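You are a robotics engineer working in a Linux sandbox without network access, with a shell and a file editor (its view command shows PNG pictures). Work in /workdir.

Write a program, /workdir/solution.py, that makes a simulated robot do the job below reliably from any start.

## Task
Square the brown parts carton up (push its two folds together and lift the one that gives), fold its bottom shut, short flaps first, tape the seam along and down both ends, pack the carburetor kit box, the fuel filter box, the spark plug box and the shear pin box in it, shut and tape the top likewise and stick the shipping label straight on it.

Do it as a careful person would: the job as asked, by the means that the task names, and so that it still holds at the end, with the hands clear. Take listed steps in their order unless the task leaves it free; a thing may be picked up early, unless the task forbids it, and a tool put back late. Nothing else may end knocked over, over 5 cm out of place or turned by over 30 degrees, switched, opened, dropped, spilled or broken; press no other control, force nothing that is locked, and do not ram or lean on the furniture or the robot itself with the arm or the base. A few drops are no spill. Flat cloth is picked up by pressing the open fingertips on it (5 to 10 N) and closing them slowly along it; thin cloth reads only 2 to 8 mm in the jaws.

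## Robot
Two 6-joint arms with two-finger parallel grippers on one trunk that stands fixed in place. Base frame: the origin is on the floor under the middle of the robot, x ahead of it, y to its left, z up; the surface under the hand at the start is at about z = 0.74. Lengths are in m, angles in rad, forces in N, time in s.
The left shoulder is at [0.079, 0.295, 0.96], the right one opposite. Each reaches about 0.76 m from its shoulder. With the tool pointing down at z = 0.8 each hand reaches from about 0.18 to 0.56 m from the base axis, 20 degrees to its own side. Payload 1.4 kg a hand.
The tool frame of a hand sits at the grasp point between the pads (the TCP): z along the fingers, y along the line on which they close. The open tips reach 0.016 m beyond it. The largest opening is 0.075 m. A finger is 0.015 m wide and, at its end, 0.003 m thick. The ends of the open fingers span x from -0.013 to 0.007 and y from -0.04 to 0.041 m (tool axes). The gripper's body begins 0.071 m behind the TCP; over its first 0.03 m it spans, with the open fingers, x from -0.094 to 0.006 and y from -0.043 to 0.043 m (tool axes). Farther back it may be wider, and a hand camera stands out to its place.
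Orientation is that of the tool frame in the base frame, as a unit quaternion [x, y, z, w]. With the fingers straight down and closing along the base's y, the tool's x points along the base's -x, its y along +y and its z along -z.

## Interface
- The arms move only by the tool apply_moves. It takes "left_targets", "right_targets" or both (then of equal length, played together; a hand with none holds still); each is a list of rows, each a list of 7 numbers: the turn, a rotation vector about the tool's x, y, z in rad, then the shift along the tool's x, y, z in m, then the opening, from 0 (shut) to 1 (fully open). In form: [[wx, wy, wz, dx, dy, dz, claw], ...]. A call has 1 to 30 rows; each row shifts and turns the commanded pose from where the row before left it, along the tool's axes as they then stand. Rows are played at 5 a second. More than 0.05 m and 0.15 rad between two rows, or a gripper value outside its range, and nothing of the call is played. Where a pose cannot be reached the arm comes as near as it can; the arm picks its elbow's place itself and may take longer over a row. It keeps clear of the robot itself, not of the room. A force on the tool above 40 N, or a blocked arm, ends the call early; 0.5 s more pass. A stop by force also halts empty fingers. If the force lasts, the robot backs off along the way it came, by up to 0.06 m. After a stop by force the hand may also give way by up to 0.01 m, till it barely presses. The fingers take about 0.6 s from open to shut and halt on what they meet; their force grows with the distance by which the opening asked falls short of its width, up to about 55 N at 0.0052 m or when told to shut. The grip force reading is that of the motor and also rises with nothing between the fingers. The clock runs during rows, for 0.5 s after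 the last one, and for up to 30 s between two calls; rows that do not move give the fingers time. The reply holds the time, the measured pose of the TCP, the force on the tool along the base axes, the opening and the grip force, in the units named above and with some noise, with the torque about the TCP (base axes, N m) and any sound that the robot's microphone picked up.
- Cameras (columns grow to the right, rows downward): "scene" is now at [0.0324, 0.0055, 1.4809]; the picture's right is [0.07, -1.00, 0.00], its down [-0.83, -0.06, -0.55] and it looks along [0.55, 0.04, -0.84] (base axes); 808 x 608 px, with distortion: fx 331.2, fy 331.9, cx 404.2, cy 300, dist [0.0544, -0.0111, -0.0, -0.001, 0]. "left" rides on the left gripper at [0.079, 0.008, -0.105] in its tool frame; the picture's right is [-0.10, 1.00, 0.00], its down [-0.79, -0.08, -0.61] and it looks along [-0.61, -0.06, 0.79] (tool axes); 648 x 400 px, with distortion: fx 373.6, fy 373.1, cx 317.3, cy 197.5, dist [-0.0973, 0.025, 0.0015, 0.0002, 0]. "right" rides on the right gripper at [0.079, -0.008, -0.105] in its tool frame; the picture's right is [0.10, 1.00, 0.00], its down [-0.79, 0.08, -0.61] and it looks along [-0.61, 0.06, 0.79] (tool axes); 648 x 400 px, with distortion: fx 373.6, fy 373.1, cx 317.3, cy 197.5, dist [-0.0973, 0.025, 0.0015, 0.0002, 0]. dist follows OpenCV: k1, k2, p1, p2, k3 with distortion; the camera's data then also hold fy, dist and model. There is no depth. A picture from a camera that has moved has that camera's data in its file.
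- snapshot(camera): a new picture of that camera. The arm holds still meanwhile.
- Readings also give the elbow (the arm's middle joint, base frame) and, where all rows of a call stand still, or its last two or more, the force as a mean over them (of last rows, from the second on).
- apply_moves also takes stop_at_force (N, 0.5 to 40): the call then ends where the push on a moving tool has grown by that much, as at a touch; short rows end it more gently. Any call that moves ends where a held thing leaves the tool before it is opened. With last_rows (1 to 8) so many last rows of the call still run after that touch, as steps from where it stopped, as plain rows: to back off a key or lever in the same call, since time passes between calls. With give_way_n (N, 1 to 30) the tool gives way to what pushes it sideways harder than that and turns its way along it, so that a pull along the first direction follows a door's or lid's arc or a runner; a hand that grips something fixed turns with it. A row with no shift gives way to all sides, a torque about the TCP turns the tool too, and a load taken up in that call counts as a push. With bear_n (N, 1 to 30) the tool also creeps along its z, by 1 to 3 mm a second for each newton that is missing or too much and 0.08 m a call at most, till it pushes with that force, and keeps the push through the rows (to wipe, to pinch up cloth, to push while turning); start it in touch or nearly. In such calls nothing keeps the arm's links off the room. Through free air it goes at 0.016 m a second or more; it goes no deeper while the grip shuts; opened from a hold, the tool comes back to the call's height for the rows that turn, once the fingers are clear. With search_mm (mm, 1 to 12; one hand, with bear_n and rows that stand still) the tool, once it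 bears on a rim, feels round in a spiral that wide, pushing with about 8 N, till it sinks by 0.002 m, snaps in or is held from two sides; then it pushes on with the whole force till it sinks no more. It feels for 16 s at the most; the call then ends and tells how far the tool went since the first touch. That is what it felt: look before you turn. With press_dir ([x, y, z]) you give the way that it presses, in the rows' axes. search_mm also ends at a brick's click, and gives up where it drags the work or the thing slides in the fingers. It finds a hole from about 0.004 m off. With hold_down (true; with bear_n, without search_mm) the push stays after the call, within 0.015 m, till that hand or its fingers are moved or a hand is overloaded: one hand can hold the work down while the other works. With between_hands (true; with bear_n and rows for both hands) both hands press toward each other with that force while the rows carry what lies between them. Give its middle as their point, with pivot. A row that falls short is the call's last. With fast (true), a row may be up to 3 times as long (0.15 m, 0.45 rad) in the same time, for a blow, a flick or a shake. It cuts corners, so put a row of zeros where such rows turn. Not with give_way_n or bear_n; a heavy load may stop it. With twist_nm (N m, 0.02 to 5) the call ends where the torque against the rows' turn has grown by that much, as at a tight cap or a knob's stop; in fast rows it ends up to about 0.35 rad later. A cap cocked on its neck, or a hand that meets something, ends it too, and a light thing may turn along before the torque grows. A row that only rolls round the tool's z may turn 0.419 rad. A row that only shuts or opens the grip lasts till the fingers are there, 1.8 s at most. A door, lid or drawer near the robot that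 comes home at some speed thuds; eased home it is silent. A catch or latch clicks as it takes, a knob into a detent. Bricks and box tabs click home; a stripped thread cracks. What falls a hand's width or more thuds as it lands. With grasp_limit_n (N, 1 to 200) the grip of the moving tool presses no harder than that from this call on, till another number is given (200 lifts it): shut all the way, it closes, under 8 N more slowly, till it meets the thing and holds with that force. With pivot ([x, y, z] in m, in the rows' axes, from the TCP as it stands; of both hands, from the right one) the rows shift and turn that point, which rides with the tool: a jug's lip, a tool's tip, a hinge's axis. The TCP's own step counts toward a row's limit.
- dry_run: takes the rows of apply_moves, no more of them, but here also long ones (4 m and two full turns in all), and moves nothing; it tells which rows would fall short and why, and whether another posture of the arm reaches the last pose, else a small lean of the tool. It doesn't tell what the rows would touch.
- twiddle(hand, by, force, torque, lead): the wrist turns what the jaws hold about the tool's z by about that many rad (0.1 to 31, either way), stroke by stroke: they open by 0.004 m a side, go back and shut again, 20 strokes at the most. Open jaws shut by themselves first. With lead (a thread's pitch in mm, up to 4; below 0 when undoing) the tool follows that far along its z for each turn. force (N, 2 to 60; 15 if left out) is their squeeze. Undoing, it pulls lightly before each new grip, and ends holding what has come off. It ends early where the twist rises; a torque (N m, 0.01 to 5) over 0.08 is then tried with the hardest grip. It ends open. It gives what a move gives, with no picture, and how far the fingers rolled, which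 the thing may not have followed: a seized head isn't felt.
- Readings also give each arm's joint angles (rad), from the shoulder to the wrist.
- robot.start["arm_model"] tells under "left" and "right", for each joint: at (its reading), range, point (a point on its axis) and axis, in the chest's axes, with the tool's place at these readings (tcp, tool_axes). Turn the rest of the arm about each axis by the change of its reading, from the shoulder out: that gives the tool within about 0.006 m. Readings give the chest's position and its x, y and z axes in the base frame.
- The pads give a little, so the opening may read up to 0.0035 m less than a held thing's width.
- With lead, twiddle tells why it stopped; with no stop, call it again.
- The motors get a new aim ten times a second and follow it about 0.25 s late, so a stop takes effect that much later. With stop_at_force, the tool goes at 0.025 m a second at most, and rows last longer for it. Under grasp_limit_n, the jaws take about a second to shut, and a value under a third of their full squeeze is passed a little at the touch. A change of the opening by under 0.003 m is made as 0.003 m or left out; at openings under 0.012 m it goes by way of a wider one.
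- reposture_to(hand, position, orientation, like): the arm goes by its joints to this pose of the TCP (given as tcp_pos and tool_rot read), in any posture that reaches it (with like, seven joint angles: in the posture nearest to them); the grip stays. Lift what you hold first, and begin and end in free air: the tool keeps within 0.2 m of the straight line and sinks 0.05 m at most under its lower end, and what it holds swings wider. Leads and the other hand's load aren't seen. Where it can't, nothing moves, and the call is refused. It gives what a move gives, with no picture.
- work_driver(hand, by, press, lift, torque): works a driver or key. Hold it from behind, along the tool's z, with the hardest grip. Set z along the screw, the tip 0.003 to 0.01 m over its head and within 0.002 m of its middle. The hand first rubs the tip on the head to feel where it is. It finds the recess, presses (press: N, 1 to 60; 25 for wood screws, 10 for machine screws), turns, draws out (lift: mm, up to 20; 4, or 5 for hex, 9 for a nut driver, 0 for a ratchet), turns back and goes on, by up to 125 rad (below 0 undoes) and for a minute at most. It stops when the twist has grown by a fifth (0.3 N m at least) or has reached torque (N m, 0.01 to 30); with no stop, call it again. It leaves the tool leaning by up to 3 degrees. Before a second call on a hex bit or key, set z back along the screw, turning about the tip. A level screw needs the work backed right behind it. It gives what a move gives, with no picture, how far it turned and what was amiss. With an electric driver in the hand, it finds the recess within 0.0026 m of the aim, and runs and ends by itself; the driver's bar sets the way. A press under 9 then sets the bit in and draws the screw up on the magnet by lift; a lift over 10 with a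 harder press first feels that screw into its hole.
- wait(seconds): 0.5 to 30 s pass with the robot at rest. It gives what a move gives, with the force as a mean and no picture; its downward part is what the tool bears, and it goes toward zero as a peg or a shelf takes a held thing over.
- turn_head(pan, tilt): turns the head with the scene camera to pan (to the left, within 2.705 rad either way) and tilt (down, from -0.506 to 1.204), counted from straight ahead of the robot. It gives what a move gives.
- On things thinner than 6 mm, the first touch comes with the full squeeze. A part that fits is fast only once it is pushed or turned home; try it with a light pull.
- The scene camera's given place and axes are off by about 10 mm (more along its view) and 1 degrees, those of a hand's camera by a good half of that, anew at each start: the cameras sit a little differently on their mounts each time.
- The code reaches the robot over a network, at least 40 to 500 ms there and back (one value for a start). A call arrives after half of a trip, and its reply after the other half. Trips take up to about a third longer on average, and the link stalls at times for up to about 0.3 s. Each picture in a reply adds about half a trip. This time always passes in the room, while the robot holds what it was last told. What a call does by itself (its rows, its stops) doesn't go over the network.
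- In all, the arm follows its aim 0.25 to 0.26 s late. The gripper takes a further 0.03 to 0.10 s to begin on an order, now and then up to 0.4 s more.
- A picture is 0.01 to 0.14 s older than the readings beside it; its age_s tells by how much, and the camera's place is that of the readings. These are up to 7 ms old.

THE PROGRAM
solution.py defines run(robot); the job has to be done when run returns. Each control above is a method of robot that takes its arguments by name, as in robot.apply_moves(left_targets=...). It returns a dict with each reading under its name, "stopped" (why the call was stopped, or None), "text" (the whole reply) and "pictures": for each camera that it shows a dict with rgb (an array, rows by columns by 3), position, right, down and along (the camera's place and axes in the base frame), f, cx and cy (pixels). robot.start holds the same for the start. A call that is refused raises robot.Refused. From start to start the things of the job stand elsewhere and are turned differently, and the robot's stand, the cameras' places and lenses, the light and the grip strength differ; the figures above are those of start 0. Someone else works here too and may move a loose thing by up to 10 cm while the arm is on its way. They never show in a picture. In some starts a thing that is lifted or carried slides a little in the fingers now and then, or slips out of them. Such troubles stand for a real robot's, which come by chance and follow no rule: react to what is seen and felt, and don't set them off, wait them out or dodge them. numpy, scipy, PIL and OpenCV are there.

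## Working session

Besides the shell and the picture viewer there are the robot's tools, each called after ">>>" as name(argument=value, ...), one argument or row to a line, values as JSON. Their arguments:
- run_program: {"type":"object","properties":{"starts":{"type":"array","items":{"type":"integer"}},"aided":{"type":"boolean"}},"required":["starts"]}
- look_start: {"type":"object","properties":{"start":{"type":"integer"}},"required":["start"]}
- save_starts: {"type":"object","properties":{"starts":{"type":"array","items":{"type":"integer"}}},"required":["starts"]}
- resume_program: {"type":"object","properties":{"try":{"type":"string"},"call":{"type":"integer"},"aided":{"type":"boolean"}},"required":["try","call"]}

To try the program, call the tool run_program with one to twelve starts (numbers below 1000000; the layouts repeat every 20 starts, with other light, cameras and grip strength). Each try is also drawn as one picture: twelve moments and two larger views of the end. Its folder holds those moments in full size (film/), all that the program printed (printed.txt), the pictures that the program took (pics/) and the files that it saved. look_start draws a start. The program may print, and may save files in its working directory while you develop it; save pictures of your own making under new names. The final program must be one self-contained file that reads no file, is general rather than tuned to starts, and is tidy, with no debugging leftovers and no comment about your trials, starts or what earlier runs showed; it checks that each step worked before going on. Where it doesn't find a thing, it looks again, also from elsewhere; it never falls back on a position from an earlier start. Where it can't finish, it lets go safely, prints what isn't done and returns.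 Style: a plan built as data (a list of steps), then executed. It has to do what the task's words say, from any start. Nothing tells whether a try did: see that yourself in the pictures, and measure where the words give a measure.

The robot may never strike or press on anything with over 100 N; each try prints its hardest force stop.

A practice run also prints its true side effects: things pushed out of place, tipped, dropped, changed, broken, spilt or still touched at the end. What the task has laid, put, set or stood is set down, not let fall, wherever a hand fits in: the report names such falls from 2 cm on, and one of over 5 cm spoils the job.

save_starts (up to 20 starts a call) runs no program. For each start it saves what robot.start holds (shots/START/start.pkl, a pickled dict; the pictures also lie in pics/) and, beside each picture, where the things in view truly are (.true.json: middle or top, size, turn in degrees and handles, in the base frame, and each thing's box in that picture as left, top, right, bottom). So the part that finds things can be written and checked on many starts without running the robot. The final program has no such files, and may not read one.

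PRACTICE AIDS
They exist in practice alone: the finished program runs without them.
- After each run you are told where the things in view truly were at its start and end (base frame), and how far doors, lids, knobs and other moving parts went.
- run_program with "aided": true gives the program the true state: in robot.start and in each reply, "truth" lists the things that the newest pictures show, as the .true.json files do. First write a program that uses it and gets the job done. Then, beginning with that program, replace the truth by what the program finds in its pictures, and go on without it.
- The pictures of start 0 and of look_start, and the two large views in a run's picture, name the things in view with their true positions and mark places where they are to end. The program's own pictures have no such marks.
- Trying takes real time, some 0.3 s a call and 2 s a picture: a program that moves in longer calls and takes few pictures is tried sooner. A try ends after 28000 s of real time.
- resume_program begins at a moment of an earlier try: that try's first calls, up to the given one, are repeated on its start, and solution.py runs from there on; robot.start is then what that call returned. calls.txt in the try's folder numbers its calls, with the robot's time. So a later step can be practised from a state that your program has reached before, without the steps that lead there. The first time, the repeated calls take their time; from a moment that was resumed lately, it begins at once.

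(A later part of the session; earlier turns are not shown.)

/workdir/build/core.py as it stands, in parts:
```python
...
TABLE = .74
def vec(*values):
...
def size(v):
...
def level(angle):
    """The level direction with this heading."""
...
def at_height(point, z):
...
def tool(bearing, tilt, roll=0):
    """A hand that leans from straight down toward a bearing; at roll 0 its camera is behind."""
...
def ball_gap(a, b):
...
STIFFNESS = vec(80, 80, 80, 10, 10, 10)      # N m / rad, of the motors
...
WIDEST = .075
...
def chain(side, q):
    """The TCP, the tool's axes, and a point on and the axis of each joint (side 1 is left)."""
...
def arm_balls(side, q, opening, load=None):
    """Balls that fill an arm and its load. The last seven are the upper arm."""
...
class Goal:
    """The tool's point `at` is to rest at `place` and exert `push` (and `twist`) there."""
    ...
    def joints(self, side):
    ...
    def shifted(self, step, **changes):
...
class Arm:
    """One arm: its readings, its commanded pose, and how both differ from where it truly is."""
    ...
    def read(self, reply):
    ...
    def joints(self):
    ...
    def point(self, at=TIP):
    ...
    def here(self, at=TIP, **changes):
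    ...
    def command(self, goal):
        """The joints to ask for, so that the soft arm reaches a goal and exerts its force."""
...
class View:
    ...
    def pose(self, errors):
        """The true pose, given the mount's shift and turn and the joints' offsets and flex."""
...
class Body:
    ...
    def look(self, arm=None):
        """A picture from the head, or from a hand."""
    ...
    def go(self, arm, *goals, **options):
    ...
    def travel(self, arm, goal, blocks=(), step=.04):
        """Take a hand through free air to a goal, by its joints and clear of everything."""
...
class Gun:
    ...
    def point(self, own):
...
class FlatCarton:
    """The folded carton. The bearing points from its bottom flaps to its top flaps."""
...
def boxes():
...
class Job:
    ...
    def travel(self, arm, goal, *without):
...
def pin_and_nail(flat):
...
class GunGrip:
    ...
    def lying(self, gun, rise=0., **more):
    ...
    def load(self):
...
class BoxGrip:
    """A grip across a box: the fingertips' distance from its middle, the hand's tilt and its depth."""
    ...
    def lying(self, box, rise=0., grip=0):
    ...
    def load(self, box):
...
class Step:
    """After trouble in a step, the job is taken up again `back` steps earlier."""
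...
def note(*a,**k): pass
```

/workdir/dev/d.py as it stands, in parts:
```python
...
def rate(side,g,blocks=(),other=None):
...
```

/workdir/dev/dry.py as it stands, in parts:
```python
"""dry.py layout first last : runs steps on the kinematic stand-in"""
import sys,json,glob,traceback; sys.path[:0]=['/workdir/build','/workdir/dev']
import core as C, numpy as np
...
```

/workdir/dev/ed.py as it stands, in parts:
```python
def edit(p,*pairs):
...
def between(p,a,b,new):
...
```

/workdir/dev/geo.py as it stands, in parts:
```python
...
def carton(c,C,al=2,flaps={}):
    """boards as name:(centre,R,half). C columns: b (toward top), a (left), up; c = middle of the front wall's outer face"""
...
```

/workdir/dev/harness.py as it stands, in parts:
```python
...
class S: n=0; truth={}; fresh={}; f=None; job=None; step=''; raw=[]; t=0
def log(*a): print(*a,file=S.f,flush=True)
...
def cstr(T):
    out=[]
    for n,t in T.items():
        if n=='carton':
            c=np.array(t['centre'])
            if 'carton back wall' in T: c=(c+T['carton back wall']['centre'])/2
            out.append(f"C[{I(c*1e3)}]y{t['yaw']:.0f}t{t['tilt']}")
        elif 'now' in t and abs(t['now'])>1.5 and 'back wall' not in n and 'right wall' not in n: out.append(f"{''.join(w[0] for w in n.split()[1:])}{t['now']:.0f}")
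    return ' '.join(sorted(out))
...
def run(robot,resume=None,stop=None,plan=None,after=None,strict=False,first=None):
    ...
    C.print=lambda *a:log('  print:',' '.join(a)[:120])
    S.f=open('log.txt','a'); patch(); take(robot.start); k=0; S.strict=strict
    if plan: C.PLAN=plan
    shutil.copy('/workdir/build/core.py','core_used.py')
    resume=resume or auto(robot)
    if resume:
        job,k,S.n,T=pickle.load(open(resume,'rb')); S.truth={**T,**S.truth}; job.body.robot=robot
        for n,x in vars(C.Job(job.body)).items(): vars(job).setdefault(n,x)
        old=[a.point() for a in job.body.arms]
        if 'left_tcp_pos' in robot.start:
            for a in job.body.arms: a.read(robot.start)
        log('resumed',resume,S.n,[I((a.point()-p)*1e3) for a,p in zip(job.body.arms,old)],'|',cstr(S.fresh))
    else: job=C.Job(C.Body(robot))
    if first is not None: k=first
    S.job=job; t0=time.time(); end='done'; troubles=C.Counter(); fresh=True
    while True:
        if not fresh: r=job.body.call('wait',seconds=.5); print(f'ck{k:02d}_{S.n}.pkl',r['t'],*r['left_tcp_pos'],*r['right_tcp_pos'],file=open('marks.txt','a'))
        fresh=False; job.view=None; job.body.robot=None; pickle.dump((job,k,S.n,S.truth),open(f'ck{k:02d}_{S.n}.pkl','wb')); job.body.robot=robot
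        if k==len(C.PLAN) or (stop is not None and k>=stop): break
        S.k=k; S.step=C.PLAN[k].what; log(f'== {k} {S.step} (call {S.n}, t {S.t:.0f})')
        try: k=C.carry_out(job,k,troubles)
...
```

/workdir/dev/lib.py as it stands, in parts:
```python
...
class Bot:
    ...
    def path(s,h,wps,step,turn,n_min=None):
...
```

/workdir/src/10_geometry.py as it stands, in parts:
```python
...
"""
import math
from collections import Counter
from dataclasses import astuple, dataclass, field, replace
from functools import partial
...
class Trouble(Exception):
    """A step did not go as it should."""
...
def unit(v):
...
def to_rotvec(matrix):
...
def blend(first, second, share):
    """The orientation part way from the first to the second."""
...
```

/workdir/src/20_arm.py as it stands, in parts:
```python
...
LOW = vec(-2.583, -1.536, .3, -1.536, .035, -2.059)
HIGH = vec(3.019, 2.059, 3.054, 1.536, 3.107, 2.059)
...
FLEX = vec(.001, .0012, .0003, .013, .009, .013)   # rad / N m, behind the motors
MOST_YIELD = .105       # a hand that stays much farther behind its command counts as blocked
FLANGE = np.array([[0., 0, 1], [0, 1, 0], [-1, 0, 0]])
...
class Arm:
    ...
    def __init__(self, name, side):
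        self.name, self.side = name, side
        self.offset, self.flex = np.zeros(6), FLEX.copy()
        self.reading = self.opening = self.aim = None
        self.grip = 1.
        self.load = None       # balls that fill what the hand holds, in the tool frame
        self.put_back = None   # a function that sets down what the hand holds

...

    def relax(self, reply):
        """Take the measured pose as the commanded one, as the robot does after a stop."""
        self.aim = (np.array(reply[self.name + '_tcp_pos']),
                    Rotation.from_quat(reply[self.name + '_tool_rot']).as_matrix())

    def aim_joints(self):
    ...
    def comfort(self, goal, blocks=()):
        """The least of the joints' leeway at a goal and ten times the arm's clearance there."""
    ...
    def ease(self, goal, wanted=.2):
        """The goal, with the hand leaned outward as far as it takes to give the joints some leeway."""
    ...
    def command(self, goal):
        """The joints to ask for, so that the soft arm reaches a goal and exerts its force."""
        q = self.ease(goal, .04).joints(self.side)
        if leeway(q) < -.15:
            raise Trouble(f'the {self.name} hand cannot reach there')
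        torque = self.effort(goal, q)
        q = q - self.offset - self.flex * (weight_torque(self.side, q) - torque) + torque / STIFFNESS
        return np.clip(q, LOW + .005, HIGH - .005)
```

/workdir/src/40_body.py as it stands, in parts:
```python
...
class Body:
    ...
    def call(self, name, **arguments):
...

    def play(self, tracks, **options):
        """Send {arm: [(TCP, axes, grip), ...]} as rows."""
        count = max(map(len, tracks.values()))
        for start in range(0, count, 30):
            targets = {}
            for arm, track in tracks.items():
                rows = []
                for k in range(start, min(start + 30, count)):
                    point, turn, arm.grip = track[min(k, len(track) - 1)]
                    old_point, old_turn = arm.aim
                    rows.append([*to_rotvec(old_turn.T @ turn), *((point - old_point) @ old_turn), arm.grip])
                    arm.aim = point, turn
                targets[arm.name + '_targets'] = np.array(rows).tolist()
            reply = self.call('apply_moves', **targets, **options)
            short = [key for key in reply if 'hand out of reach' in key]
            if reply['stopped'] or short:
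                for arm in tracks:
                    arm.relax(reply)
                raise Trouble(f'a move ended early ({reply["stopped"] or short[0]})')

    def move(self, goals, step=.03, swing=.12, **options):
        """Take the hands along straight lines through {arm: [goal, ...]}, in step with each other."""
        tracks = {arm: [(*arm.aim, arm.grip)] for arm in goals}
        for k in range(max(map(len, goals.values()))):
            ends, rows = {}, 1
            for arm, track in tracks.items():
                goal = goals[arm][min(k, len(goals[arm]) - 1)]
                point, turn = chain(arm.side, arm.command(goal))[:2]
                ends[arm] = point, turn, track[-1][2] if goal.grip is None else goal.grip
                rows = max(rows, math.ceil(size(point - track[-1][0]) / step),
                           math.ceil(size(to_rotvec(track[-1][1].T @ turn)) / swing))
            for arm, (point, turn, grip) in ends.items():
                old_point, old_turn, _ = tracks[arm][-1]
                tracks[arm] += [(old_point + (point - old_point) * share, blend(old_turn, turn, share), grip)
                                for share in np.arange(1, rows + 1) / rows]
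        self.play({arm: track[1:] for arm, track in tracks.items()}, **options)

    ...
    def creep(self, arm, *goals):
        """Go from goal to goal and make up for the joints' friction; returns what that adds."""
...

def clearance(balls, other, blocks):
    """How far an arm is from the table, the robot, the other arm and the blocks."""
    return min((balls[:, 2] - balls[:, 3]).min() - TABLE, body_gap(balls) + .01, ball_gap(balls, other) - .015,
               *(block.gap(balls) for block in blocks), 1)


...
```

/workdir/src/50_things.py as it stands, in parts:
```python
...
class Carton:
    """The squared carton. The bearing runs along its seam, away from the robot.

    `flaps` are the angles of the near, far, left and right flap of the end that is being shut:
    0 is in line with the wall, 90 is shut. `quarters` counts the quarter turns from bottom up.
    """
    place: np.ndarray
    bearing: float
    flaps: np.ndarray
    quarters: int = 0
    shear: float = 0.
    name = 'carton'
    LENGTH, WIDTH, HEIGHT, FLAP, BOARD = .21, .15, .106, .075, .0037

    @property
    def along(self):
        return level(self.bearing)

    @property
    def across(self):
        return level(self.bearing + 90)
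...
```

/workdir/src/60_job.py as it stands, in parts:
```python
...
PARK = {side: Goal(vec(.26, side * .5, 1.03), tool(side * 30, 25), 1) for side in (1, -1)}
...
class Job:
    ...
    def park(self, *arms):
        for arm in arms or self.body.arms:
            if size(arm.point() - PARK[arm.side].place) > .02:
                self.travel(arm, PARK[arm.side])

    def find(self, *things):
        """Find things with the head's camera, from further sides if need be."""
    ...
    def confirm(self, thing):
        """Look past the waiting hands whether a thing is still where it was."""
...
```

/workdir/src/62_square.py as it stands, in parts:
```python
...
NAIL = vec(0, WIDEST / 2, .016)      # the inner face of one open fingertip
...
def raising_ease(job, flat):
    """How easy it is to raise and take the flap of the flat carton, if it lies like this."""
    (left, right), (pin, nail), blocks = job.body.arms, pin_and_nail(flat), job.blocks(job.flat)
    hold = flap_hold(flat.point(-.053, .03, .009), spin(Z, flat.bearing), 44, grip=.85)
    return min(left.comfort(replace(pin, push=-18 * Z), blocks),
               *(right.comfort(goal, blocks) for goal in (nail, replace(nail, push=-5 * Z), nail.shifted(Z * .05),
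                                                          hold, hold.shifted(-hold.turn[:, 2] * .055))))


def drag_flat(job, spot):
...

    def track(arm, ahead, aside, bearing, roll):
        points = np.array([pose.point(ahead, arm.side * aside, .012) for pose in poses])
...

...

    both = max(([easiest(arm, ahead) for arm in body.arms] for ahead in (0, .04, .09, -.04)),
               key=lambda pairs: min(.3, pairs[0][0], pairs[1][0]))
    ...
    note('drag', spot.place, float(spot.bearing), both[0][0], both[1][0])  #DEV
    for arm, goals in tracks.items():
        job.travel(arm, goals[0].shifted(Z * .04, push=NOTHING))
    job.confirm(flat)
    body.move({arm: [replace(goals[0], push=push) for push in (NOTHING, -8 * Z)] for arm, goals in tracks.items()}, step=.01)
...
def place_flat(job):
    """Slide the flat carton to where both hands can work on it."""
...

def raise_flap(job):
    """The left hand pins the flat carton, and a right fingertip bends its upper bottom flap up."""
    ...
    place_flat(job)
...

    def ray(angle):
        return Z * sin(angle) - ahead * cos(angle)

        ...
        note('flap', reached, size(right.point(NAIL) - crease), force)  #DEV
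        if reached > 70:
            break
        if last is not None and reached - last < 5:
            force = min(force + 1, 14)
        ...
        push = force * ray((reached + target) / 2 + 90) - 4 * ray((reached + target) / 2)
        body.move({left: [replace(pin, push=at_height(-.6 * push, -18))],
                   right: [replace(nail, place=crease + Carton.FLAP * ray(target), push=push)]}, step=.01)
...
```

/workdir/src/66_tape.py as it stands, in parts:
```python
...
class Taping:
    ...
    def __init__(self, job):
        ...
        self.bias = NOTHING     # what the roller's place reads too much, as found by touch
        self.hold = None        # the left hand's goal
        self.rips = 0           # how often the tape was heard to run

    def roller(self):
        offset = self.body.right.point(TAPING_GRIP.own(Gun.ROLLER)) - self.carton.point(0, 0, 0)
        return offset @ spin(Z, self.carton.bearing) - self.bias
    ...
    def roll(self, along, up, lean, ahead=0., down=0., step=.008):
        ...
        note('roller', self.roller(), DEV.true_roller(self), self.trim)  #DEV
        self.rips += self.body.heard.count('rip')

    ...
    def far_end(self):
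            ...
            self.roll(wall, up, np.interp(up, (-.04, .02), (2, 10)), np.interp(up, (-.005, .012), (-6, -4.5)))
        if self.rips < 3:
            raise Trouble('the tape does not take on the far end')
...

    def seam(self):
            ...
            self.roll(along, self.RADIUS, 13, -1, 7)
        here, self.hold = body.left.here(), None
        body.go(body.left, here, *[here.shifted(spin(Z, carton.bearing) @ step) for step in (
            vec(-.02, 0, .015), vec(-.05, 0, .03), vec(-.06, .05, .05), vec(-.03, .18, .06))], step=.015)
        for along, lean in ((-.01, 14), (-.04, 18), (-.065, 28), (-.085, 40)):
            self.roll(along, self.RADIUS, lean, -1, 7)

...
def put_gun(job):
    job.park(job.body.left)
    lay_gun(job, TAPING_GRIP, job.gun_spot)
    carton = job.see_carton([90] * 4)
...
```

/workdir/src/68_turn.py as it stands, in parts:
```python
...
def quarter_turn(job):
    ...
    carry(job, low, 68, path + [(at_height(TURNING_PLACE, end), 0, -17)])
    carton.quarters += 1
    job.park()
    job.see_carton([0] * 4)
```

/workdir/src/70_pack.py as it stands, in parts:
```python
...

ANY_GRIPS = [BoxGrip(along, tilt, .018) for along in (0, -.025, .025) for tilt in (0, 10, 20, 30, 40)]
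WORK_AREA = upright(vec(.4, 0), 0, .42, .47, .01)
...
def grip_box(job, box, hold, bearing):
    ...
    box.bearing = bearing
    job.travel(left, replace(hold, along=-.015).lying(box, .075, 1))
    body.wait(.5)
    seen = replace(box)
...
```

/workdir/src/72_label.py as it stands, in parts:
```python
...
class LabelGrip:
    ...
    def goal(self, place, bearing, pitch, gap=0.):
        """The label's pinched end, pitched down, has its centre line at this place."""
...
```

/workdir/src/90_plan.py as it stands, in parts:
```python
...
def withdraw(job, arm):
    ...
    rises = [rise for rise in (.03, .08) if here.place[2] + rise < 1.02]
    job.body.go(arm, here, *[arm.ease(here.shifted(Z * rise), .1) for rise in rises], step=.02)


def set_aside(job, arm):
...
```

View /workdir/runs/077_start7/pics/000_scene.png

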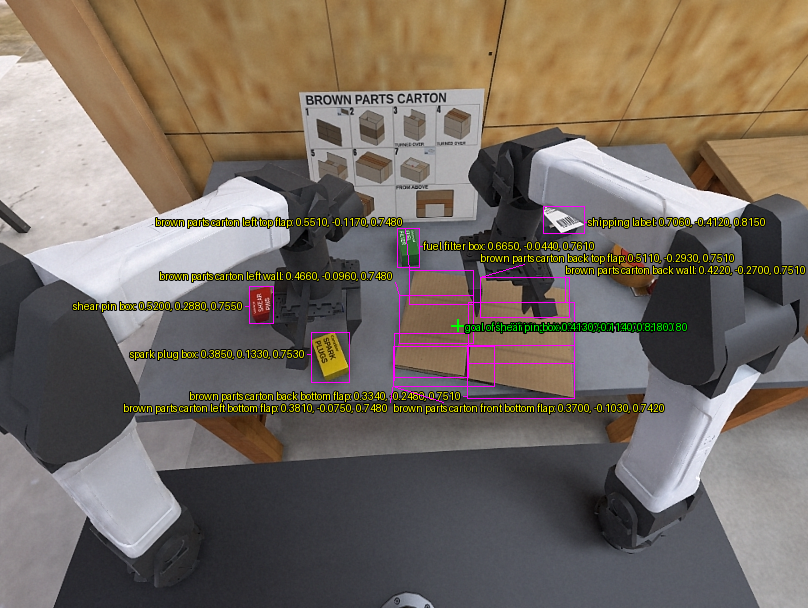

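```bash
cd /workdir; dev/lg 075_start7 2 2 150 | sed -n '3,26p' | cut -c1-125; dev/py <<'E'
from d import *
import pickle
job,k,n,T=pickle.load(open('runs/075_start7/ck01_63.pkl','rb'))
box=job.boxes[1]
for arm in job.body.arms:
  for tilt in (30,40,45,50):
    print(arm.name,tilt,[rate(arm.side,BoxGrip(-.025,tilt,.018).lying(box,r,1)) for r in (0,.04,.075)])
E
```

```text
#109 look scene >find flat carton ([439,-192,740] -13.3 96 100) >ease -442m >drag [425,-115,740] -12.0 456m 456m
#110 L 459,-114,798 e2,1,6 o0 | lw2
#111 R 424,-274,793 e4,-4,1 o0
#112 look scene >confirm flat carton ([0,-1,0] -120m 98 79)
#113 L 458,-111,751 e21,-25,49 o0 R 423,-273,752 e18,6,24 o0
#114 L 454,-90,750 e28,-39,53 o0 R 423,-252,752 e30,-9,23 o0 | C[438,-180,746]y-102t0
#115 L 449,-67,750 e28,-40,49 o0 R 408,-210,752 e26,4,22 o0 | C[437,-169,746]y-102t0
#116 L 442,-39,748 e27,-38,45 o0 R 402,-188,752 e22,7,22 o0 | C[436,-164,746]y-102t0
#117 L 442,-36,749 e27,-37,44 o0 R 402,-188,752 e19,9,22 o0
#118 L 439,-37,791 e-3,0,-7 o0 R 400,-187,795 e-2,1,-7 o0
#119 L 263,502,1028 e2,1,-2 o75
#120 R 259,-500,1025 e-1,0,-6 o75 | lw0
#121 look scene >find flat carton ([434,-159,740] -11.1 96 100) >ease -218m >drag [425,-115,740] -12.0 456m 456m
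#122 L 450,-81,797 e1,-1,5 o0 | lw2
#123 R 421,-240,794 e2,-2,2 o0
#124 look scene >confirm flat carton ([0,-1,0] -49m 98 75)
#125 L 448,-78,751 e31,-30,52 o0 R 422,-239,752 e21,8,25 o0
#126 L 445,-63,750 e36,-48,58 o0 R 413,-212,752 e27,2,23 o0 | C[434,-154,746]y-101t0
#127 L 440,-40,749 e35,-46,54 o0 R 406,-189,752 e25,7,23 o0 | C[434,-150,746]y-101t0
#128 L 439,-38,748 e33,-47,53 o0 R 406,-189,752 e24,9,23 o0
#129 L 439,-39,794 e-1,-1,-4 o0 R 403,-189,795 e-2,1,-7 o0
#130 L 261,498,1025 e1,-2,-5 o74
#131 R 263,-498,1022 e3,3,-8 o75 | lw0
#132 look scene >find flat carton ([432,-145,740] -10.2 96 100) >ease -130m >drag [425,-115,740] -12.0 456m 456m
left 30 ['m-0.52 body176 tb178', 'm-0.57 body186 tb178', 'm-0.62 body193 tb178']
left 40 ['m-0.24 body181 tb95', 'm-0.27 body193 tb140', 'm-0.32 body202 tb178']
left 45 ['m-0.11 body180 tb50', 'm-0.13 body193 tb96', 'm-0.17 body204 tb140']
left 50 ['m0.32 body218 tb25', 'm0.27 body218 tb65', 'm0.14 body218 tb100']
right 30 ['m-0.15 body202 tb95', 'm-0.19 body212 tb142', 'm-0.24 body220 tb178']
right 40 ['m0.61 body230 tb53', 'm0.56 body230 tb93', 'm0.47 body230 tb128']
right 45 ['m0.80 body230 tb39', 'm0.77 body230 tb79', 'm0.71 body230 tb114']
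right 50 ['m0.95 body229 tb25', 'm0.93 body229 tb65', 'm0.89 body229 tb100']
```

```bash
cd /workdir; cat > solution.py <<'E'
import sys; sys.path.insert(0,'/workdir/dev'); import harness
from harness import C,S,np,log
def test(job):
    body=job.body; R=body.right; Z=C.Z
    body.look()
    def centre(): return (np.array(S.truth['carton']['centre'])+S.truth['carton back wall']['centre'])/2
    for tilt,roll,grip in ((45,0,0),(45,85,0),(30,0,0),(30,85,0),(55,85,0),(45,45,0),(15,0,0),(0,0,.5),(30,0,.5)):
        turn=C.tool(45,tilt,roll)
        p=C.at_height(centre()+C.vec(-.004,0,0),.752)
        g=C.Goal(p,turn,grip)
        job.travel(R,g.shifted(Z*.04)); body.go(R,g,C.replace(g,push=-8*Z),step=.01)
        out=[]
        for d in (45,225,135,-45):
            c0,p0=centre(),R.point(); u=C.level(d)
            for s in (.02,.04): body.go(R,C.replace(g,place=C.at_height(p0,.752)+u*s,push=2.8*u-8*Z),step=.01)
            body.go(R,R.here(push=-8*Z),step=.01)
            out.append(f'{d}: finger {(R.point()-p0)@u*1e3:.0f} carton {(centre()-c0)@u*1e3:.0f} z{R.point()[2]*1e3:.0f}')
        log('RES',tilt,roll,grip,' | '.join(out))
        body.go(R,R.here(),R.here().shifted(Z*.04),step=.015)
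def run(robot): harness.run(robot,plan=[C.Step('t',test)]*3,stop=3,strict=True)
E
cat runs/075_start12/marks.txt | head -3
```

```text
ck01_63.pkl 113.0 0.2548 0.4957 1.0454 0.2534 -0.4981 1.0451
ck02_108.pkl 175.9 0.2564 0.4974 1.048 0.253 -0.4978 1.0447
ck03_123.pkl 214.1 0.2603 0.4997 1.0511 0.2487 -0.4947 1.045
```

>>> resume_program(
  try="075_start12",
  call=108,
  aided=true,
)

```text
start 12: the program ran to its end; ended at 393 s after 139 calls; force stops 0; side effects: none; picture: runs/078_start12/film.png
truly, at the start (base frame, m): brown parts carton middle [0.422, 0.019, 0.742], turned -82.0 degrees; carburetor kit box middle [0.422, 0.247, 0.757], turned -101.0 degrees; brown parts carton inside top [0.375, 0.012, 0.818], turned -82.0 degrees; fuel filter box middle [0.404, 0.355, 0.761], turned 0.0 degrees; spark plug box middle [0.221, 0.347, 0.753], turned -162.0 degrees; shear pin box middle [0.278, 0.185, 0.755], turned 44.0 degrees; shipping label middle [0.392, -0.353, 0.815], turned -91.0 degrees; brown parts carton back bottom flap middle [0.352, -0.142, 0.751], turned to 0.0 degrees (shut 90.0, open 0.0); brown parts carton front bottom flap middle [0.331, 0.006, 0.742], turned to 0.0 degrees (shut 90.0, open 0.0); brown parts carton back wall middle [0.443, -0.13, 0.751], turned to 178.0 degrees (shut 90.0, open 0.0); brown parts carton left bottom flap middle [0.331, 0.036, 0.748], turned to 0.0 degrees (shut 90.0, open 0.0); brown parts carton left wall middle [0.418, 0.049, 0.748], turned to 2.0 degrees (shut 90.0, open 0.0); brown parts carton back top flap middle [0.533, -0.117, 0.751], turned to 0.0 degrees (shut 90.0, open 0.0); brown parts carton front top flap middle [0.512, 0.031, 0.742], turned to 0.0 degrees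 (shut 90.0, open 0.0); brown parts carton left top flap middle [0.504, 0.061, 0.748], turned to 0.0 degrees (shut 90.0, open 0.0); label feeder middle [0.418, -0.353, 0.777], turned -91.0 degrees
truly, at the end (base frame, m): brown parts carton middle [0.485, 0.007, 0.742], turned -97.0 degrees; carburetor kit box middle [0.426, 0.478, 0.757], turned -180.0 degrees; brown parts carton inside top [0.438, 0.013, 0.818], turned -97.0 degrees; fuel filter box middle [0.404, 0.355, 0.761], turned 0.0 degrees; shear pin box middle [0.545, 0.296, 0.755], turned -30.0 degrees; brown parts carton back wall middle [0.467, -0.142, 0.751], turned to 178.0 degrees (shut 90.0, open 0.0); brown parts carton back bottom flap middle [0.376, -0.131, 0.751], turned to 0.5 degrees (shut 90.0, open 0.0); brown parts carton left wall middle [0.489, 0.037, 0.748], turned to 2.0 degrees (shut 90.0, open 0.0); brown parts carton front bottom flap middle [0.394, 0.018, 0.742], turned to 0.0 degrees (shut 90.0, open 0.0); brown parts carton back top flap middle [0.558, -0.153, 0.752], turned to -1.1 degrees (shut 90.0, open 0.0); brown parts carton left bottom flap middle [0.402, 0.048, 0.748], turned to 0.0 degrees (shut 90.0, open 0.0); brown parts carton front top flap middle [0.576, -0.004, 0.742], turned to 0.0 degrees (shut 90.0, open 0.0); brown parts carton left top flap middle [0.576, 0.026, 0.748], turned to 0.0 degrees (shut 90.0, open 0.0); carton leaflet middle [0.745, 0.028, 0.873], turned -98.0 degrees
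truly, parts that move: brown parts carton back bottom flap turns from 90 (shut) to 0 (open) degrees: 0 at the start, 0 to 0.5 on the way, 0.5 at the end; brown parts carton front bottom flap turns from 90 (shut) to 0 (open) degrees: 0 at the start, 0 to 0 on the way, 0 at the end; brown parts carton back wall turns from 90 (shut) to 0 (open) degrees: 178 at the start, 178 to 178 on the way, 178 at the end; brown parts carton left bottom flap turns from 90 (shut) to 0 (open) degrees: 0 at the start, 0 to 0 on the way, 0 at the end; brown parts carton left wall turns from 90 (shut) to 0 (open) degrees: 2 at the start, 2 to 2 on the way, 2 at the end; brown parts carton back top flap turns from 90 (shut) to 0 (open) degrees: 0 at the start, -2.5 to 0 on the way, -1.1 at the end; brown parts carton front top flap turns from 90 (shut) to 0 (open) degrees: 0 at the start, 0 to 0 on the way, 0 at the end; brown parts carton left top flap turns from 90 (shut) to 0 (open) degrees: 0 at the start, 0 to 0 on the way, 0 at the end
```

```bash
cd /workdir; grep RES runs/078_start12/log.txt
```

```text
RES 45 0 0 45: finger 33 carton 30 z753 | 225: finger 41 carton 16 z752 | 135: finger 60 carton 0 z753 | -45: finger 54 carton 14 z753
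RES 45 85 0 45: finger 32 carton 29 z750 | 225: finger 38 carton 28 z751 | 135: finger 44 carton 14 z751 | -45: finger 34 carton 29 z751
RES 30 0 0 45: finger 26 carton 24 z750 | 225: finger 33 carton 31 z751 | 135: finger 31 carton 27 z750 | -45: finger 34 carton 29 z751
RES 30 85 0 45: finger 32 carton 31 z749 | 225: finger 35 carton 33 z749 | 135: finger 34 carton 32 z750 | -45: finger 32 carton 29 z749
RES 55 85 0 45: finger 39 carton 7 z751 | 225: finger 37 carton 5 z750 | 135: finger 34 carton 5 z752 | -45: finger 35 carton 5 z750
RES 45 45 0 45: finger 44 carton 23 z753 | 225: finger 37 carton 1 z753 | 135: finger 47 carton 2 z752 | -45: finger 29 carton 26 z752
RES 15 0 0 45: finger 27 carton 23 z748 | 225: finger 31 carton 28 z748 | 135: finger 30 carton 27 z748 | -45: finger 36 carton 31 z749
RES 0 0 0.5 45: finger 25 carton 23 z748 | 225: finger 33 carton 30 z747 | 135: finger 37 carton 32 z748 | -45: finger 34 carton 29 z747
RES 30 0 0.5 45: finger 33 carton 30 z750 | 225: finger 31 carton 29 z751 | 135: finger 33 carton 28 z752 | -45: finger 29 carton 26 z751
```

```bash
cd /workdir; dev/py <<'E'
from d import *
for c,b in (((.43,-.06),0),((.425,-.118),-12),((.426,-.05),15),((.41,.035),-4)):
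  flat=FlatCarton(vec(*c,TABLE),b); _,nail=pin_and_nail(flat)
  up=replace(nail,place=flat.point(-.07,-.075,.07),push=7*level(b))
  for tilt,roll,p in ((40,-85,(.02,-.05)),(30,-85,(.02,-.05)),(30,-85,(.03,-.04)),(30,-45,(.03,-.04)),(28,-85,(.035,-.03))):
    pin=Goal(flat.point(*p,.012),tool(b/2-88,tilt,roll),0,-18*Z)
    q=pin.joints(1); t=np.cross(*(lambda j,h:(h,pin.place-j))(*chain(1,q)[2:]))@pin.push
    def cmd(arm,g): return arm_balls(arm.side,arm.command(g),g.grip*WIDEST)
    print(c,b,tilt,roll,p,rate(1,pin,other=nail),rate(1,pin,other=up)[-5:],'cmdgap %.0f'%(1e3*ball_gap(cmd(L,pin),cmd(R,up))),'yield %.0f'%(1e3*size(chain(1,q+t/STIFFNESS)[0]-chain(1,q)[0])))
E
```

```text
(0.43, -0.06) 0 40 -85 (0.02, -0.05) m0.80 body180 tb53 LR29  LR35 cmdgap 59 yield 125
(0.43, -0.06) 0 30 -85 (0.02, -0.05) m0.55 body181 tb66 LR19  LR20 cmdgap 30 yield 115
(0.43, -0.06) 0 30 -85 (0.03, -0.04) m0.51 body191 tb66 LR32  LR33 cmdgap 40 yield 114
(0.43, -0.06) 0 30 -45 (0.03, -0.04) m0.45 body215 tb74 LR82  LR30 cmdgap 16 yield 109
(0.43, -0.06) 0 28 -85 (0.035, -0.03) m0.45 body197 tb68 LR41  LR39 cmdgap 44 yield 110
(0.425, -0.118) -12 40 -85 (0.02, -0.05) m0.36 body174 tb53 LR16  LR22 cmdgap 56 yield 134
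(0.425, -0.118) -12 30 -85 (0.02, -0.05) m-0.16 body168 tb94 LR16 4 LR7 cmdgap 30 yield 126
(0.425, -0.118) -12 30 -85 (0.03, -0.04) m-0.20 body169 tb103 LR31  LR15 cmdgap 39 yield 127
(0.425, -0.118) -12 30 -45 (0.03, -0.04) m-0.23 body169 tb109 LR69  LR10 cmdgap 15 yield 124
(0.425, -0.118) -12 28 -85 (0.035, -0.03) m-0.24 body170 tb116 LR42  LR16 cmdgap 44 yield 126
(0.426, -0.05) 15 40 -85 (0.02, -0.05) m0.88 body177 tb53 LR46  LR48 cmdgap 70 yield 128
(0.426, -0.05) 15 30 -85 (0.02, -0.05) m0.75 body181 tb66 LR33  LR34 cmdgap 40 yield 118
(0.426, -0.05) 15 30 -85 (0.03, -0.04) m0.76 body188 tb66 LR47  LR43 cmdgap 51 yield 116
(0.426, -0.05) 15 30 -45 (0.03, -0.04) m0.69 body205 tb74 LR99  LR33 cmdgap 27 yield 111
(0.426, -0.05) 15 28 -85 (0.035, -0.03) m0.74 body191 tb68 LR55  LR44 cmdgap 54 yield 111
(0.41, 0.035) -4 40 -85 (0.02, -0.05) m0.92 body160 tb53 LR25  LR30 cmdgap 42 yield 96
(0.41, 0.035) -4 30 -85 (0.02, -0.05) m0.98 body161 tb66 LR15  LR16 cmdgap 17 yield 90
(0.41, 0.035) -4 30 -85 (0.03, -0.04) m0.95 body171 tb66 LR29  LR30 cmdgap 28 yield 89
(0.41, 0.035) -4 30 -45 (0.03, -0.04) m0.94 body196 tb74 LR78  LR30 cmdgap 5 yield 86
(0.41, 0.035) -4 28 -85 (0.035, -0.03) m0.91 body177 tb68 LR37  LR37 cmdgap 33 yield 86
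```

```bash
cd /workdir; dev/py <<'E'
from ed import *
edit('src/10_geometry.py',("import math\n","import math\nimport re\n"))
edit('src/20_arm.py',("MOST_YIELD = .105 ","MOST_YIELD = .102 "),
("""        self.grip = 1.
""","""        self.grip = 1.
        self.aim_known = True
"""),
("""    def relax(self, reply):
        \"\"\"Take the measured pose as the commanded one, as the robot does after a stop.\"\"\"
""","""    def relax(self, reply):
        \"\"\"Take the measured pose as the commanded one, as the robot does at a stop.\"\"\"
"""),
("""        return np.clip(q, LOW + .005, HIGH - .005)
""","""        if goal.push.any() and size(goal.place - self.point(goal.at)) < .025:
            lead = size(chain(self.side, q)[0] - chain(self.side, self.reading)[0])
            q = self.reading + (q - self.reading) / max(1, lead / (MOST_YIELD + .004))
        return np.clip(q, LOW + .005, HIGH - .005)
"""))
between('src/40_body.py','    def play(self','    def move(self','''    def play(self, tracks, **options):
        """Send {arm: [(TCP, axes, grip), ...]} as rows."""
        count = max(map(len, tracks.values()))
        tracks = {arm: [(*arm.aim, arm.grip), *track, *track[-1:] * (count - len(track))] for arm, track in tracks.items()}
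        for start in range(0, count, 30):
            parts = {arm: track[start:start + 31] for arm, track in tracks.items()}
            reply = self.call('apply_moves', **options, **{arm.name + '_targets': as_rows(part) for arm, part in parts.items()})
            shortfalls = re.findall(r'(left|right) hand out of reach.*row (\\d+).*short by ([\\d.]+) m', reply['text'])
            for arm, part in parts.items():
                row = min((int(row) for _, row, _ in shortfalls), default=len(part) - 1)
                (old_point, old_turn, _), (point, turn, arm.grip) = part[row - 1:row + 1]
                short = sum(float(short) for name, _, short in shortfalls if name == arm.name)
                share = max(0, 1 - short / max(1e-6, size(point - old_point)))
                arm.aim = old_point + (point - old_point) * share, blend(old_turn, turn, share)
                if reply['stopped']:
                    arm.relax(reply)
                if reply['stopped'] or shortfalls:
                    arm.aim_known = False
            if reply['stopped']:
                raise Trouble(f'a move ended early ({reply["stopped"]})')
            if shortfalls and any(size(track[-1][0] - arm.aim[0]) > .015 for arm, track in tracks.items()):
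                raise Trouble(f'the {shortfalls[0][0]} hand falls short of its goal')
            if shortfalls:
                break

    def reset_aim(self, arm):
        """In free air, give a hand its commanded pose anew, as it is only roughly known after a stop."""
        if not arm.aim_known:
            self.call('reposture_to', hand=arm.name, position=arm.aim[0].tolist(),
                      orientation=Rotation.from_matrix(arm.aim[1]).as_quat().tolist(),
                      like=np.insert(arm.aim_joints(), 2, 0).tolist())
            arm.aim_known = True

''')
edit('src/40_body.py',('''def clearance(balls''','''def as_rows(track):
    return [[*map(float, to_rotvec(old_turn.T @ turn)), *map(float, (point - old_point) @ old_turn), float(grip)]
            for (old_point, old_turn, _), (point, turn, grip) in zip(track, track[1:])]


def clearance(balls'''))
edit('src/60_job.py',("""                self.travel(arm, PARK[arm.side])
""","""                self.travel(arm, PARK[arm.side])
            self.body.reset_aim(arm)
"""))
edit('src/90_plan.py',("""for rise in rises], step=.02)
""","""for rise in rises], step=.02)
    job.body.reset_aim(arm)
"""))
between('src/62_square.py','    def track(arm, ahead','    both = max','''    def track(arm, ahead, aside, bearing, tilt, roll):
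        points = np.array([pose.point(ahead, arm.side * aside, .011) for pose in poses])
        pull = 2.8 * unit(points[-1] - points[0] + 1e-6)
        return [Goal(point, tool(-arm.side * bearing, tilt, -arm.side * roll), 0, pull - 8 * Z) for point in points]

    def easiest(arm, ahead):
        """A fingertip only grips while it leans by no more than 30 degrees."""
        tracks = [track(arm, ahead, aside, *turn) for aside in (.085, .12, .06) for turn in (
            (0, 10, 0), (20, 20, 0), (20, 30, 0), (50, 30, 0), (50, 30, 85), (80, 30, 85))]
        return max(((min(arm.comfort(goal, blocks) for goal in (goals[0], goals[-1])), goals) for goals in tracks),
                   key=lambda pair: min(.3, pair[0]))

''')
edit('src/62_square.py',("for ahead in (0, .04, .09, -.04)","for ahead in (0, .04, -.04, .09, -.085)"),
("""        for arm, goals in tracks.items():
            lag[arm] = (lag[arm] + .6 * at_height(goals[k].place - arm.point(), 0)).clip(-.02, .02)
""","""        misses = {arm: goals[k].place - arm.point() for arm, goals in tracks.items()}
        if any(size(miss) > .03 or miss[2] > .011 for miss in misses.values()):
            break
        lag = {arm: (lag[arm] + .6 * at_height(miss, 0)).clip(-.02, .02) for arm, miss in misses.items()}
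"""))
between('src/62_square.py','def raise_flap(job):','    def ray(angle):','''def meet_edge(body, flat, nail):
    """Bring the fingertip against the flap. It would stick on the table, so it skims just above."""
    right, ahead, floor = body.right, level(flat.bearing), body.right.point(NAIL)[2] - TABLE
    body.creep(right, *[replace(nail, place=flat.point(back, -.075, floor + .004))
                        for back in (-.155, -.15, -.143, -.136, -.129, -.122)])
    body.go(right, replace(nail, place=at_height(right.point(NAIL), TABLE + floor + .002), push=5 * ahead - Z), step=.006)
    miss = right.point(NAIL) - flat.point(-.128, -.075, floor)
    note('edge', floor, miss @ ahead, miss[2])  #DEV
    if abs(miss @ ahead) > .018 or miss[2] > .009:
        raise Trouble('the fingertip does not meet the edge of the flap')


def raise_flap(job):
    """The left hand pins the flat carton, and a right fingertip bends its upper bottom flap up."""
    body, flat = job.body, job.flat
    left, right = body.arms
    place_flat(job)
    ahead, (pin, nail) = level(flat.bearing), pin_and_nail(flat)
    job.travel(left, pin.shifted(Z * .04))
    job.travel(right, nail.shifted(Z * .04))
    job.confirm(flat)
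    body.move({left: [pin, replace(pin, push=-17 * Z)], right: [nail, replace(nail, push=-5 * Z)]}, step=.01)
    pin = replace(pin, place=left.point())
    body.go(left, replace(pin, push=-17 * Z - 2 * ahead))
    meet_edge(body, flat, nail)
    crease, force, last = right.point(NAIL) + ahead * Carton.FLAP, 7, None

''')
edit('src/62_square.py',("""        if reached > 70:
            break
""","""        if last is not None and last < 25 and reached > last + 35:
            raise Trouble('the fingertip has slipped off the flap')
        if reached > 70:
            break
"""),("at_height(-.6 * push, -18)","at_height(-.7 * push, -17)"),("replace(pin, push=-18 * Z), blocks)","replace(pin, push=-17 * Z), blocks)"))
edit('src/70_pack.py',("for tilt in (0, 10, 20, 30, 40)]","for tilt in (0, 10, 20, 30, 40, 45, 50)]"),
("""    job.travel(left, replace(hold, along=-.015).lying(box, .075, 1))
""","""    views = [replace(hold, along=along).lying(box, .075, 1) for along in (-.015, 0, hold.along)]
    job.travel(left, max(views, key=lambda goal: min(.2, left.comfort(goal))))
"""))
edit('src/66_tape.py',("""        self.hold = None
        self.roll(wall - .035, .06, 22, step=.02)
        here = body.left.here()
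        body.go(body.left, here, body.left.ease(here.shifted(carton.across * .06 + Z * .06)), step=.02)
""","""        here, self.hold = body.left.here(), None
        body.go(body.left, here, body.left.ease(here.shifted(carton.across * .06 + Z * .06)), step=.02)
        self.job.park(body.left)
        self.roll(wall - .035, .06, 22, step=.02)
"""),("    job.park(job.body.left)\n    lay_gun","    lay_gun"),
("""        self.rips = 0           # how often the tape was heard to run
""",""),("self.rips += self.body.heard.count('rip')","self.carton.rips += self.body.heard.count('rip')"),("if self.rips < 3:","if self.carton.rips < 3:"))
edit('src/50_things.py',("""    shear: float = 0.
""","""    shear: float = 0.
    rips: int = 0           # how often tape was heard to run onto the upper end
"""))
edit('src/68_turn.py',("    carton.quarters += 1\n","    carton.quarters, carton.rips = carton.quarters + 1, 0\n"))
E
cat dev/fake.py | head -40; python3 dev/build.py; cat src/72_label.py
```

```text
"""kinematic stand-in for the robot: checks row limits, no physics"""
import sys,pickle; sys.path[:0]=['/workdir/build','/workdir/dev']
from core import *
class Fake:
    class Refused(Exception): pass
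    def __init__(s,k=8):
        s.start=pickle.load(open(f'/workdir/shots/{k}/start.pkl','rb')); s.r=dict(s.start); s.t=0; s.held=0
        s.aim={n:(np.array(s.r[n+'_tcp_pos']),Rotation.from_quat(s.r[n+'_tool_rot']).as_matrix()) for n in('left','right')}
    def reply(s): s.r.update(text='',t=s.t); return dict(s.r)
    def apply_moves(s,**k):
        for n,side in (('left',1),('right',-1)):
            for r in k.get(n+'_targets',[]):
                r=np.array(r); assert size(r[:3])<=.15 and size(r[3:6])<=.05,r
                p,R=s.aim[n]; s.aim[n]=p,R=p+R@r[3:6],R@from_rotvec(r[:3]); q=solve_joints(side,p,R); assert leeway(q)>-.002,(n,q)
                s.r[n+'_joint angles']=np.insert(q,2,0); s.r[n+'_tcp_pos']=p; s.r[n+'_opening']=max(r[6]*.075,s.held)
        s.t+=.5+.2*max(len(k.get(n+'_targets',[])) for n in('left','right')); return s.reply()
    def wait(s,seconds): s.t+=seconds; return s.reply()
    def turn_head(s,**k): return s.reply()
    def snapshot(s,camera): return s.reply()
# ---------------------------------------------------------------------------------------------
# The label
# ---------------------------------------------------------------------------------------------

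LABELLING_PLACE, LABELLING_BEARING = vec(.44, .04, TABLE), 10
LABEL_ASIDE = .031      # the label goes on the left half of the top, as the leaflet shows


@dataclass
class LabelGrip:
    """A pinch on the label's end: the hand's bearing against the label, and the fingertips' place."""
    skew: float
    depth: float = .016
    aside: float = 0.
    droop: float = 14.

    def goal(self, place, bearing, pitch, gap=0.):
        """The label's pinched end, pitched down, has its centre line at this place."""
        axes = spin(Z, bearing) @ spin(Y, pitch)
        return Goal(place + axes[:, 1] * self.aside, axes @ tool(self.skew, 90, -90), gap / WIDEST)

    def shape(self, tip, turn):
        """The strips of the label, as it hangs from the fingers."""
        axes = turn @ tool(self.skew, 90, -90).T
        free, side = Label.LENGTH - self.depth, axes[:, 1] * Label.WIDTH / 2
        steps = [-self.depth * X, *(spin(Y, share * self.droop) @ X * free / 3 for share in (.6, 1, 1.15))]
        line = tip - axes[:, 1] * self.aside + np.r_[[steps[0], NOTHING], np.cumsum(steps[1:], 0)] @ axes.T
        return [np.array([a - side, a + side, b + side, b - side]) for a, b in zip(line, line[1:])]


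def under_label(label, skew, tilt, along, up, gap):
    """The hand with its lower fingertip so far in from the label's free edge, and so far above it."""
    return Goal(label.place + level(label.bearing) * (along - Label.LENGTH / 2) + Z * up,
                tool(label.bearing + skew, tilt, -90), gap / WIDEST, at=vec(0, gap / 2, TIP[2]))


def take_label(job):
    """Pinch the label's overhanging end by its faces and peel it off the feeder."""
    body, label, right = job.body, job.label, job.body.right
    job.find(label)
    blocks = [block.grown(-.008) for block in job.blocks(label)[:-1]]

    def merit(grip):
        ease = min(right.comfort(under_label(label, *grip, along, up, .034), blocks)
                   for along, up in ((.016, -.013), (-.02, -.013), (-.02, .06)))
        return min(ease, .2) - .003 * abs(grip[0]) - .002 * abs(grip[1] - 50)

    skew, tilt = max(((skew, tilt) for skew in (0, -10, -20, 10, 20) for tilt in (32, 40, 50, 60, 70)), key=merit)
    job.travel(right, under_label(label, skew, tilt, -.04, .03, .034).shifted(level(label.bearing - 90) * .02))
    body.wait(.5)
    seen = replace(label)
    fit = seen.refine(body.look(right))
    note('label', skew, tilt, seen.place - label.place, seen.bearing - label.bearing, round(fit.quality * 100))  #DEV
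    if fit.quality < .5 or size(seen.place - label.place) > .02:
        raise Trouble('the label is not where it was')
    label.place = seen.place
    below = .004 + .011 * cos(tilt) / sin(tilt)
    trim = body.creep(right, *[under_label(label, skew, tilt, along, up, .034) for along, up in (
        (-.025, -.005), (-.012, -below), (0, -below), (.008, -below), (.016, -below))])
    body.look(right)  #DEV
    body.go(right, *[under_label(label, skew, tilt, .018, up, gap).shifted(trim) for up, gap in (
        (-.6 * below, .026), (-.003, .018), (0, .01), (.002, 0), (.002, 0), (.002, 0))], grasp_limit_n=200)
    body.look(right)  #DEV
    body.go(right, *[under_label(label, skew, tilt, along, up, 0) for along, up in (
        (.012, .018), (0, .035), (-.02, .06), (-.03, .1))], step=.008)
    body.go(right, right.ease(under_label(label, skew, 65, -.02, .15, 0)))
    job.label_grip, right.put_back = LabelGrip(skew), partial(return_label, job, skew, tilt)


def return_label(job, skew, tilt):
    body, right = job.body, job.body.right
    over, down, away = (under_label(job.label, skew, tilt, *spot) for spot in ((0, .1, 0), (.016, .003, 0), (-.04, 0, .02)))
    job.travel(right, over)
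    body.go(right, down, step=.008)
    body.release(right, away.grip)
    body.go(right, away, step=.008)


def see_label_grip(job):
    """How the label truly sits in the fingers."""
    right, view = job.body.right, job.body.look()
    fit = Fit(view, Label.evidence(view), lambda values: LabelGrip(*values).shape(right.point(), right.turn()),
              [np.add(astuple(job.label_grip), (turn, 0, 0, 0)) for turn in (-12, 0, 12)],
              (4, .004, .004, 4), hidden(view))
    note('held', fit.values[[0, 3]], fit.values[1:3], round(fit.quality * 100), round(fit.seen * 100), DEV.label(job))  #DEV
    if fit.quality < .6:
        raise Trouble('the label is not in the fingers')
    job.label_grip = LabelGrip(*fit.values)


def lay_label(job):
    """Lay the label's free end on the carton, pin it there, and draw the fingers from the other end."""
    body, carton = job.body, job.carton
    left, right = body.arms

    def held(up, pitch, gap=0., back=0.):
        free = Label.LENGTH - job.label_grip.depth
        along = Label.LENGTH / 2 - math.sqrt(free ** 2 - min(up, .045) ** 2) - back
        return job.label_grip.goal(carton.point(along, LABEL_ASIDE, up - .003), carton.bearing, pitch, gap)

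    job.travel(right, held(.12, 15))
    for _ in range(2):
        body.go(right, held(.065, 8))
        body.wait(.5)
        see_label_grip(job)
    trim = body.creep(right, *[held(up, pitch) for up, pitch in ((.058, 12), (.05, 18), (.035, 24))])
    right.put_back = None
    body.go(right, *[held(up, 24).shifted(at_height(trim, 0)) for up in (.025, .015, .007)], step=.006)
    body.look()  #DEV
    pin = Goal(carton.point(.035, LABEL_ASIDE, -.003), tool(carton.bearing - 80, 38), .35)
    job.travel(left, pin.shifted(Z * .05))
    body.go(left, pin.shifted(Z * .01), replace(pin, push=-6 * Z), step=.01)
    body.go(right, *[held(up, 24, .01, back) for up, back in (
        (.011, 0), (.011, 0), (.011, 0), (.012, .01), (.015, .025), (.02, .04))], step=.006)
    body.look(right)  #DEV
    body.go(right, held(.06, 30, .01, .04).shifted(-carton.across * .06))
    body.go(left, pin, pin.shifted(Z * .04))
    job.park(right)
    note('laid', DEV.label(job))  #DEV


def press_label(job):
    """Press the label on, strip by strip, and check that it lies straight on the top."""
    body, carton, left = job.body, job.carton, job.body.left
    spots = [Goal(carton.point(along, LABEL_ASIDE, -.003), tool(carton.bearing - 10, 30), grip)
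             for grip, way in ((.75, 1), (.25, -1)) for along in np.linspace(.046, -.046, 6) * way]
    job.travel(left, spots[0].shifted(Z * .04))
    for spot in spots:
        body.go(left, spot.shifted(Z * .012), spot, *[replace(spot, push=-7 * Z)] * 3, spot, spot.shifted(Z * .015),
                step=.015)
    body.go(left, spots[-1].shifted(Z * .05))
    job.park()
    job.see_carton()
    stuck = Label(carton.point(0, LABEL_ASIDE, 0), carton.bearing, carton.point(0, 0, -.003)[2])
    fit = stuck.refine(job.view)
    along, across, _ = np.abs((stuck.place - carton.place) @ spin(Z, carton.bearing))
    note('stuck', float(along), float(across), float(stuck.bearing - carton.bearing), round(fit.quality * 100), DEV.label(job))  #DEV
    if fit.quality < .7 or along > .045 or across > .043 or abs(stuck.bearing - carton.bearing) > 8:
        raise Trouble('the label does not lie straight on the top')
```

```bash
cd /workdir; python3 - <<'E'
p='dev/harness.py'; s=open(p).read()
s=s.replace("        old=[a.point()","        for a in job.body.arms:\n            for n,x in vars(C.Arm(a.name,a.side)).items(): vars(a).setdefault(n,x)\n        old=[a.point()")
open(p,'w').write(s)
E
cat > dev/stub.py <<'E'
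import sys; sys.path.insert(0,'/workdir/dev'); import harness
def run(robot): harness.run(robot)
E
cp dev/stub.py solution.py; time dev/py dev/dry.py 3,7,10,14,2,9 1 3 | cut -c1-200
```

```text
3 clear_work_area 43s; raise_flap Trouble('the fingertip does not meet the edge of the flap') meet_edge:1312 < raise_flap:1327 < <module>:34
7 clear_work_area 44s; raise_flap Trouble('the fingertip does not meet the edge of the flap') meet_edge:1312 < raise_flap:1327 < <module>:34
10 clear_work_area 70s; raise_flap Trouble('the fingertip does not meet the edge of the flap') meet_edge:1312 < raise_flap:1327 < <module>:34
14 clear_work_area 43s; raise_flap Trouble('the fingertip does not meet the edge of the flap') meet_edge:1312 < raise_flap:1327 < <module>:34
2 clear_work_area 67s; raise_flap Trouble('the fingertip does not meet the edge of the flap') meet_edge:1312 < raise_flap:1327 < <module>:34
9 clear_work_area 66s; raise_flap Trouble('the fingertip does not meet the edge of the flap') meet_edge:1312 < raise_flap:1327 < <module>:34
real	0m13.252s
user	0m13.363s
sys	0m0.044s
```

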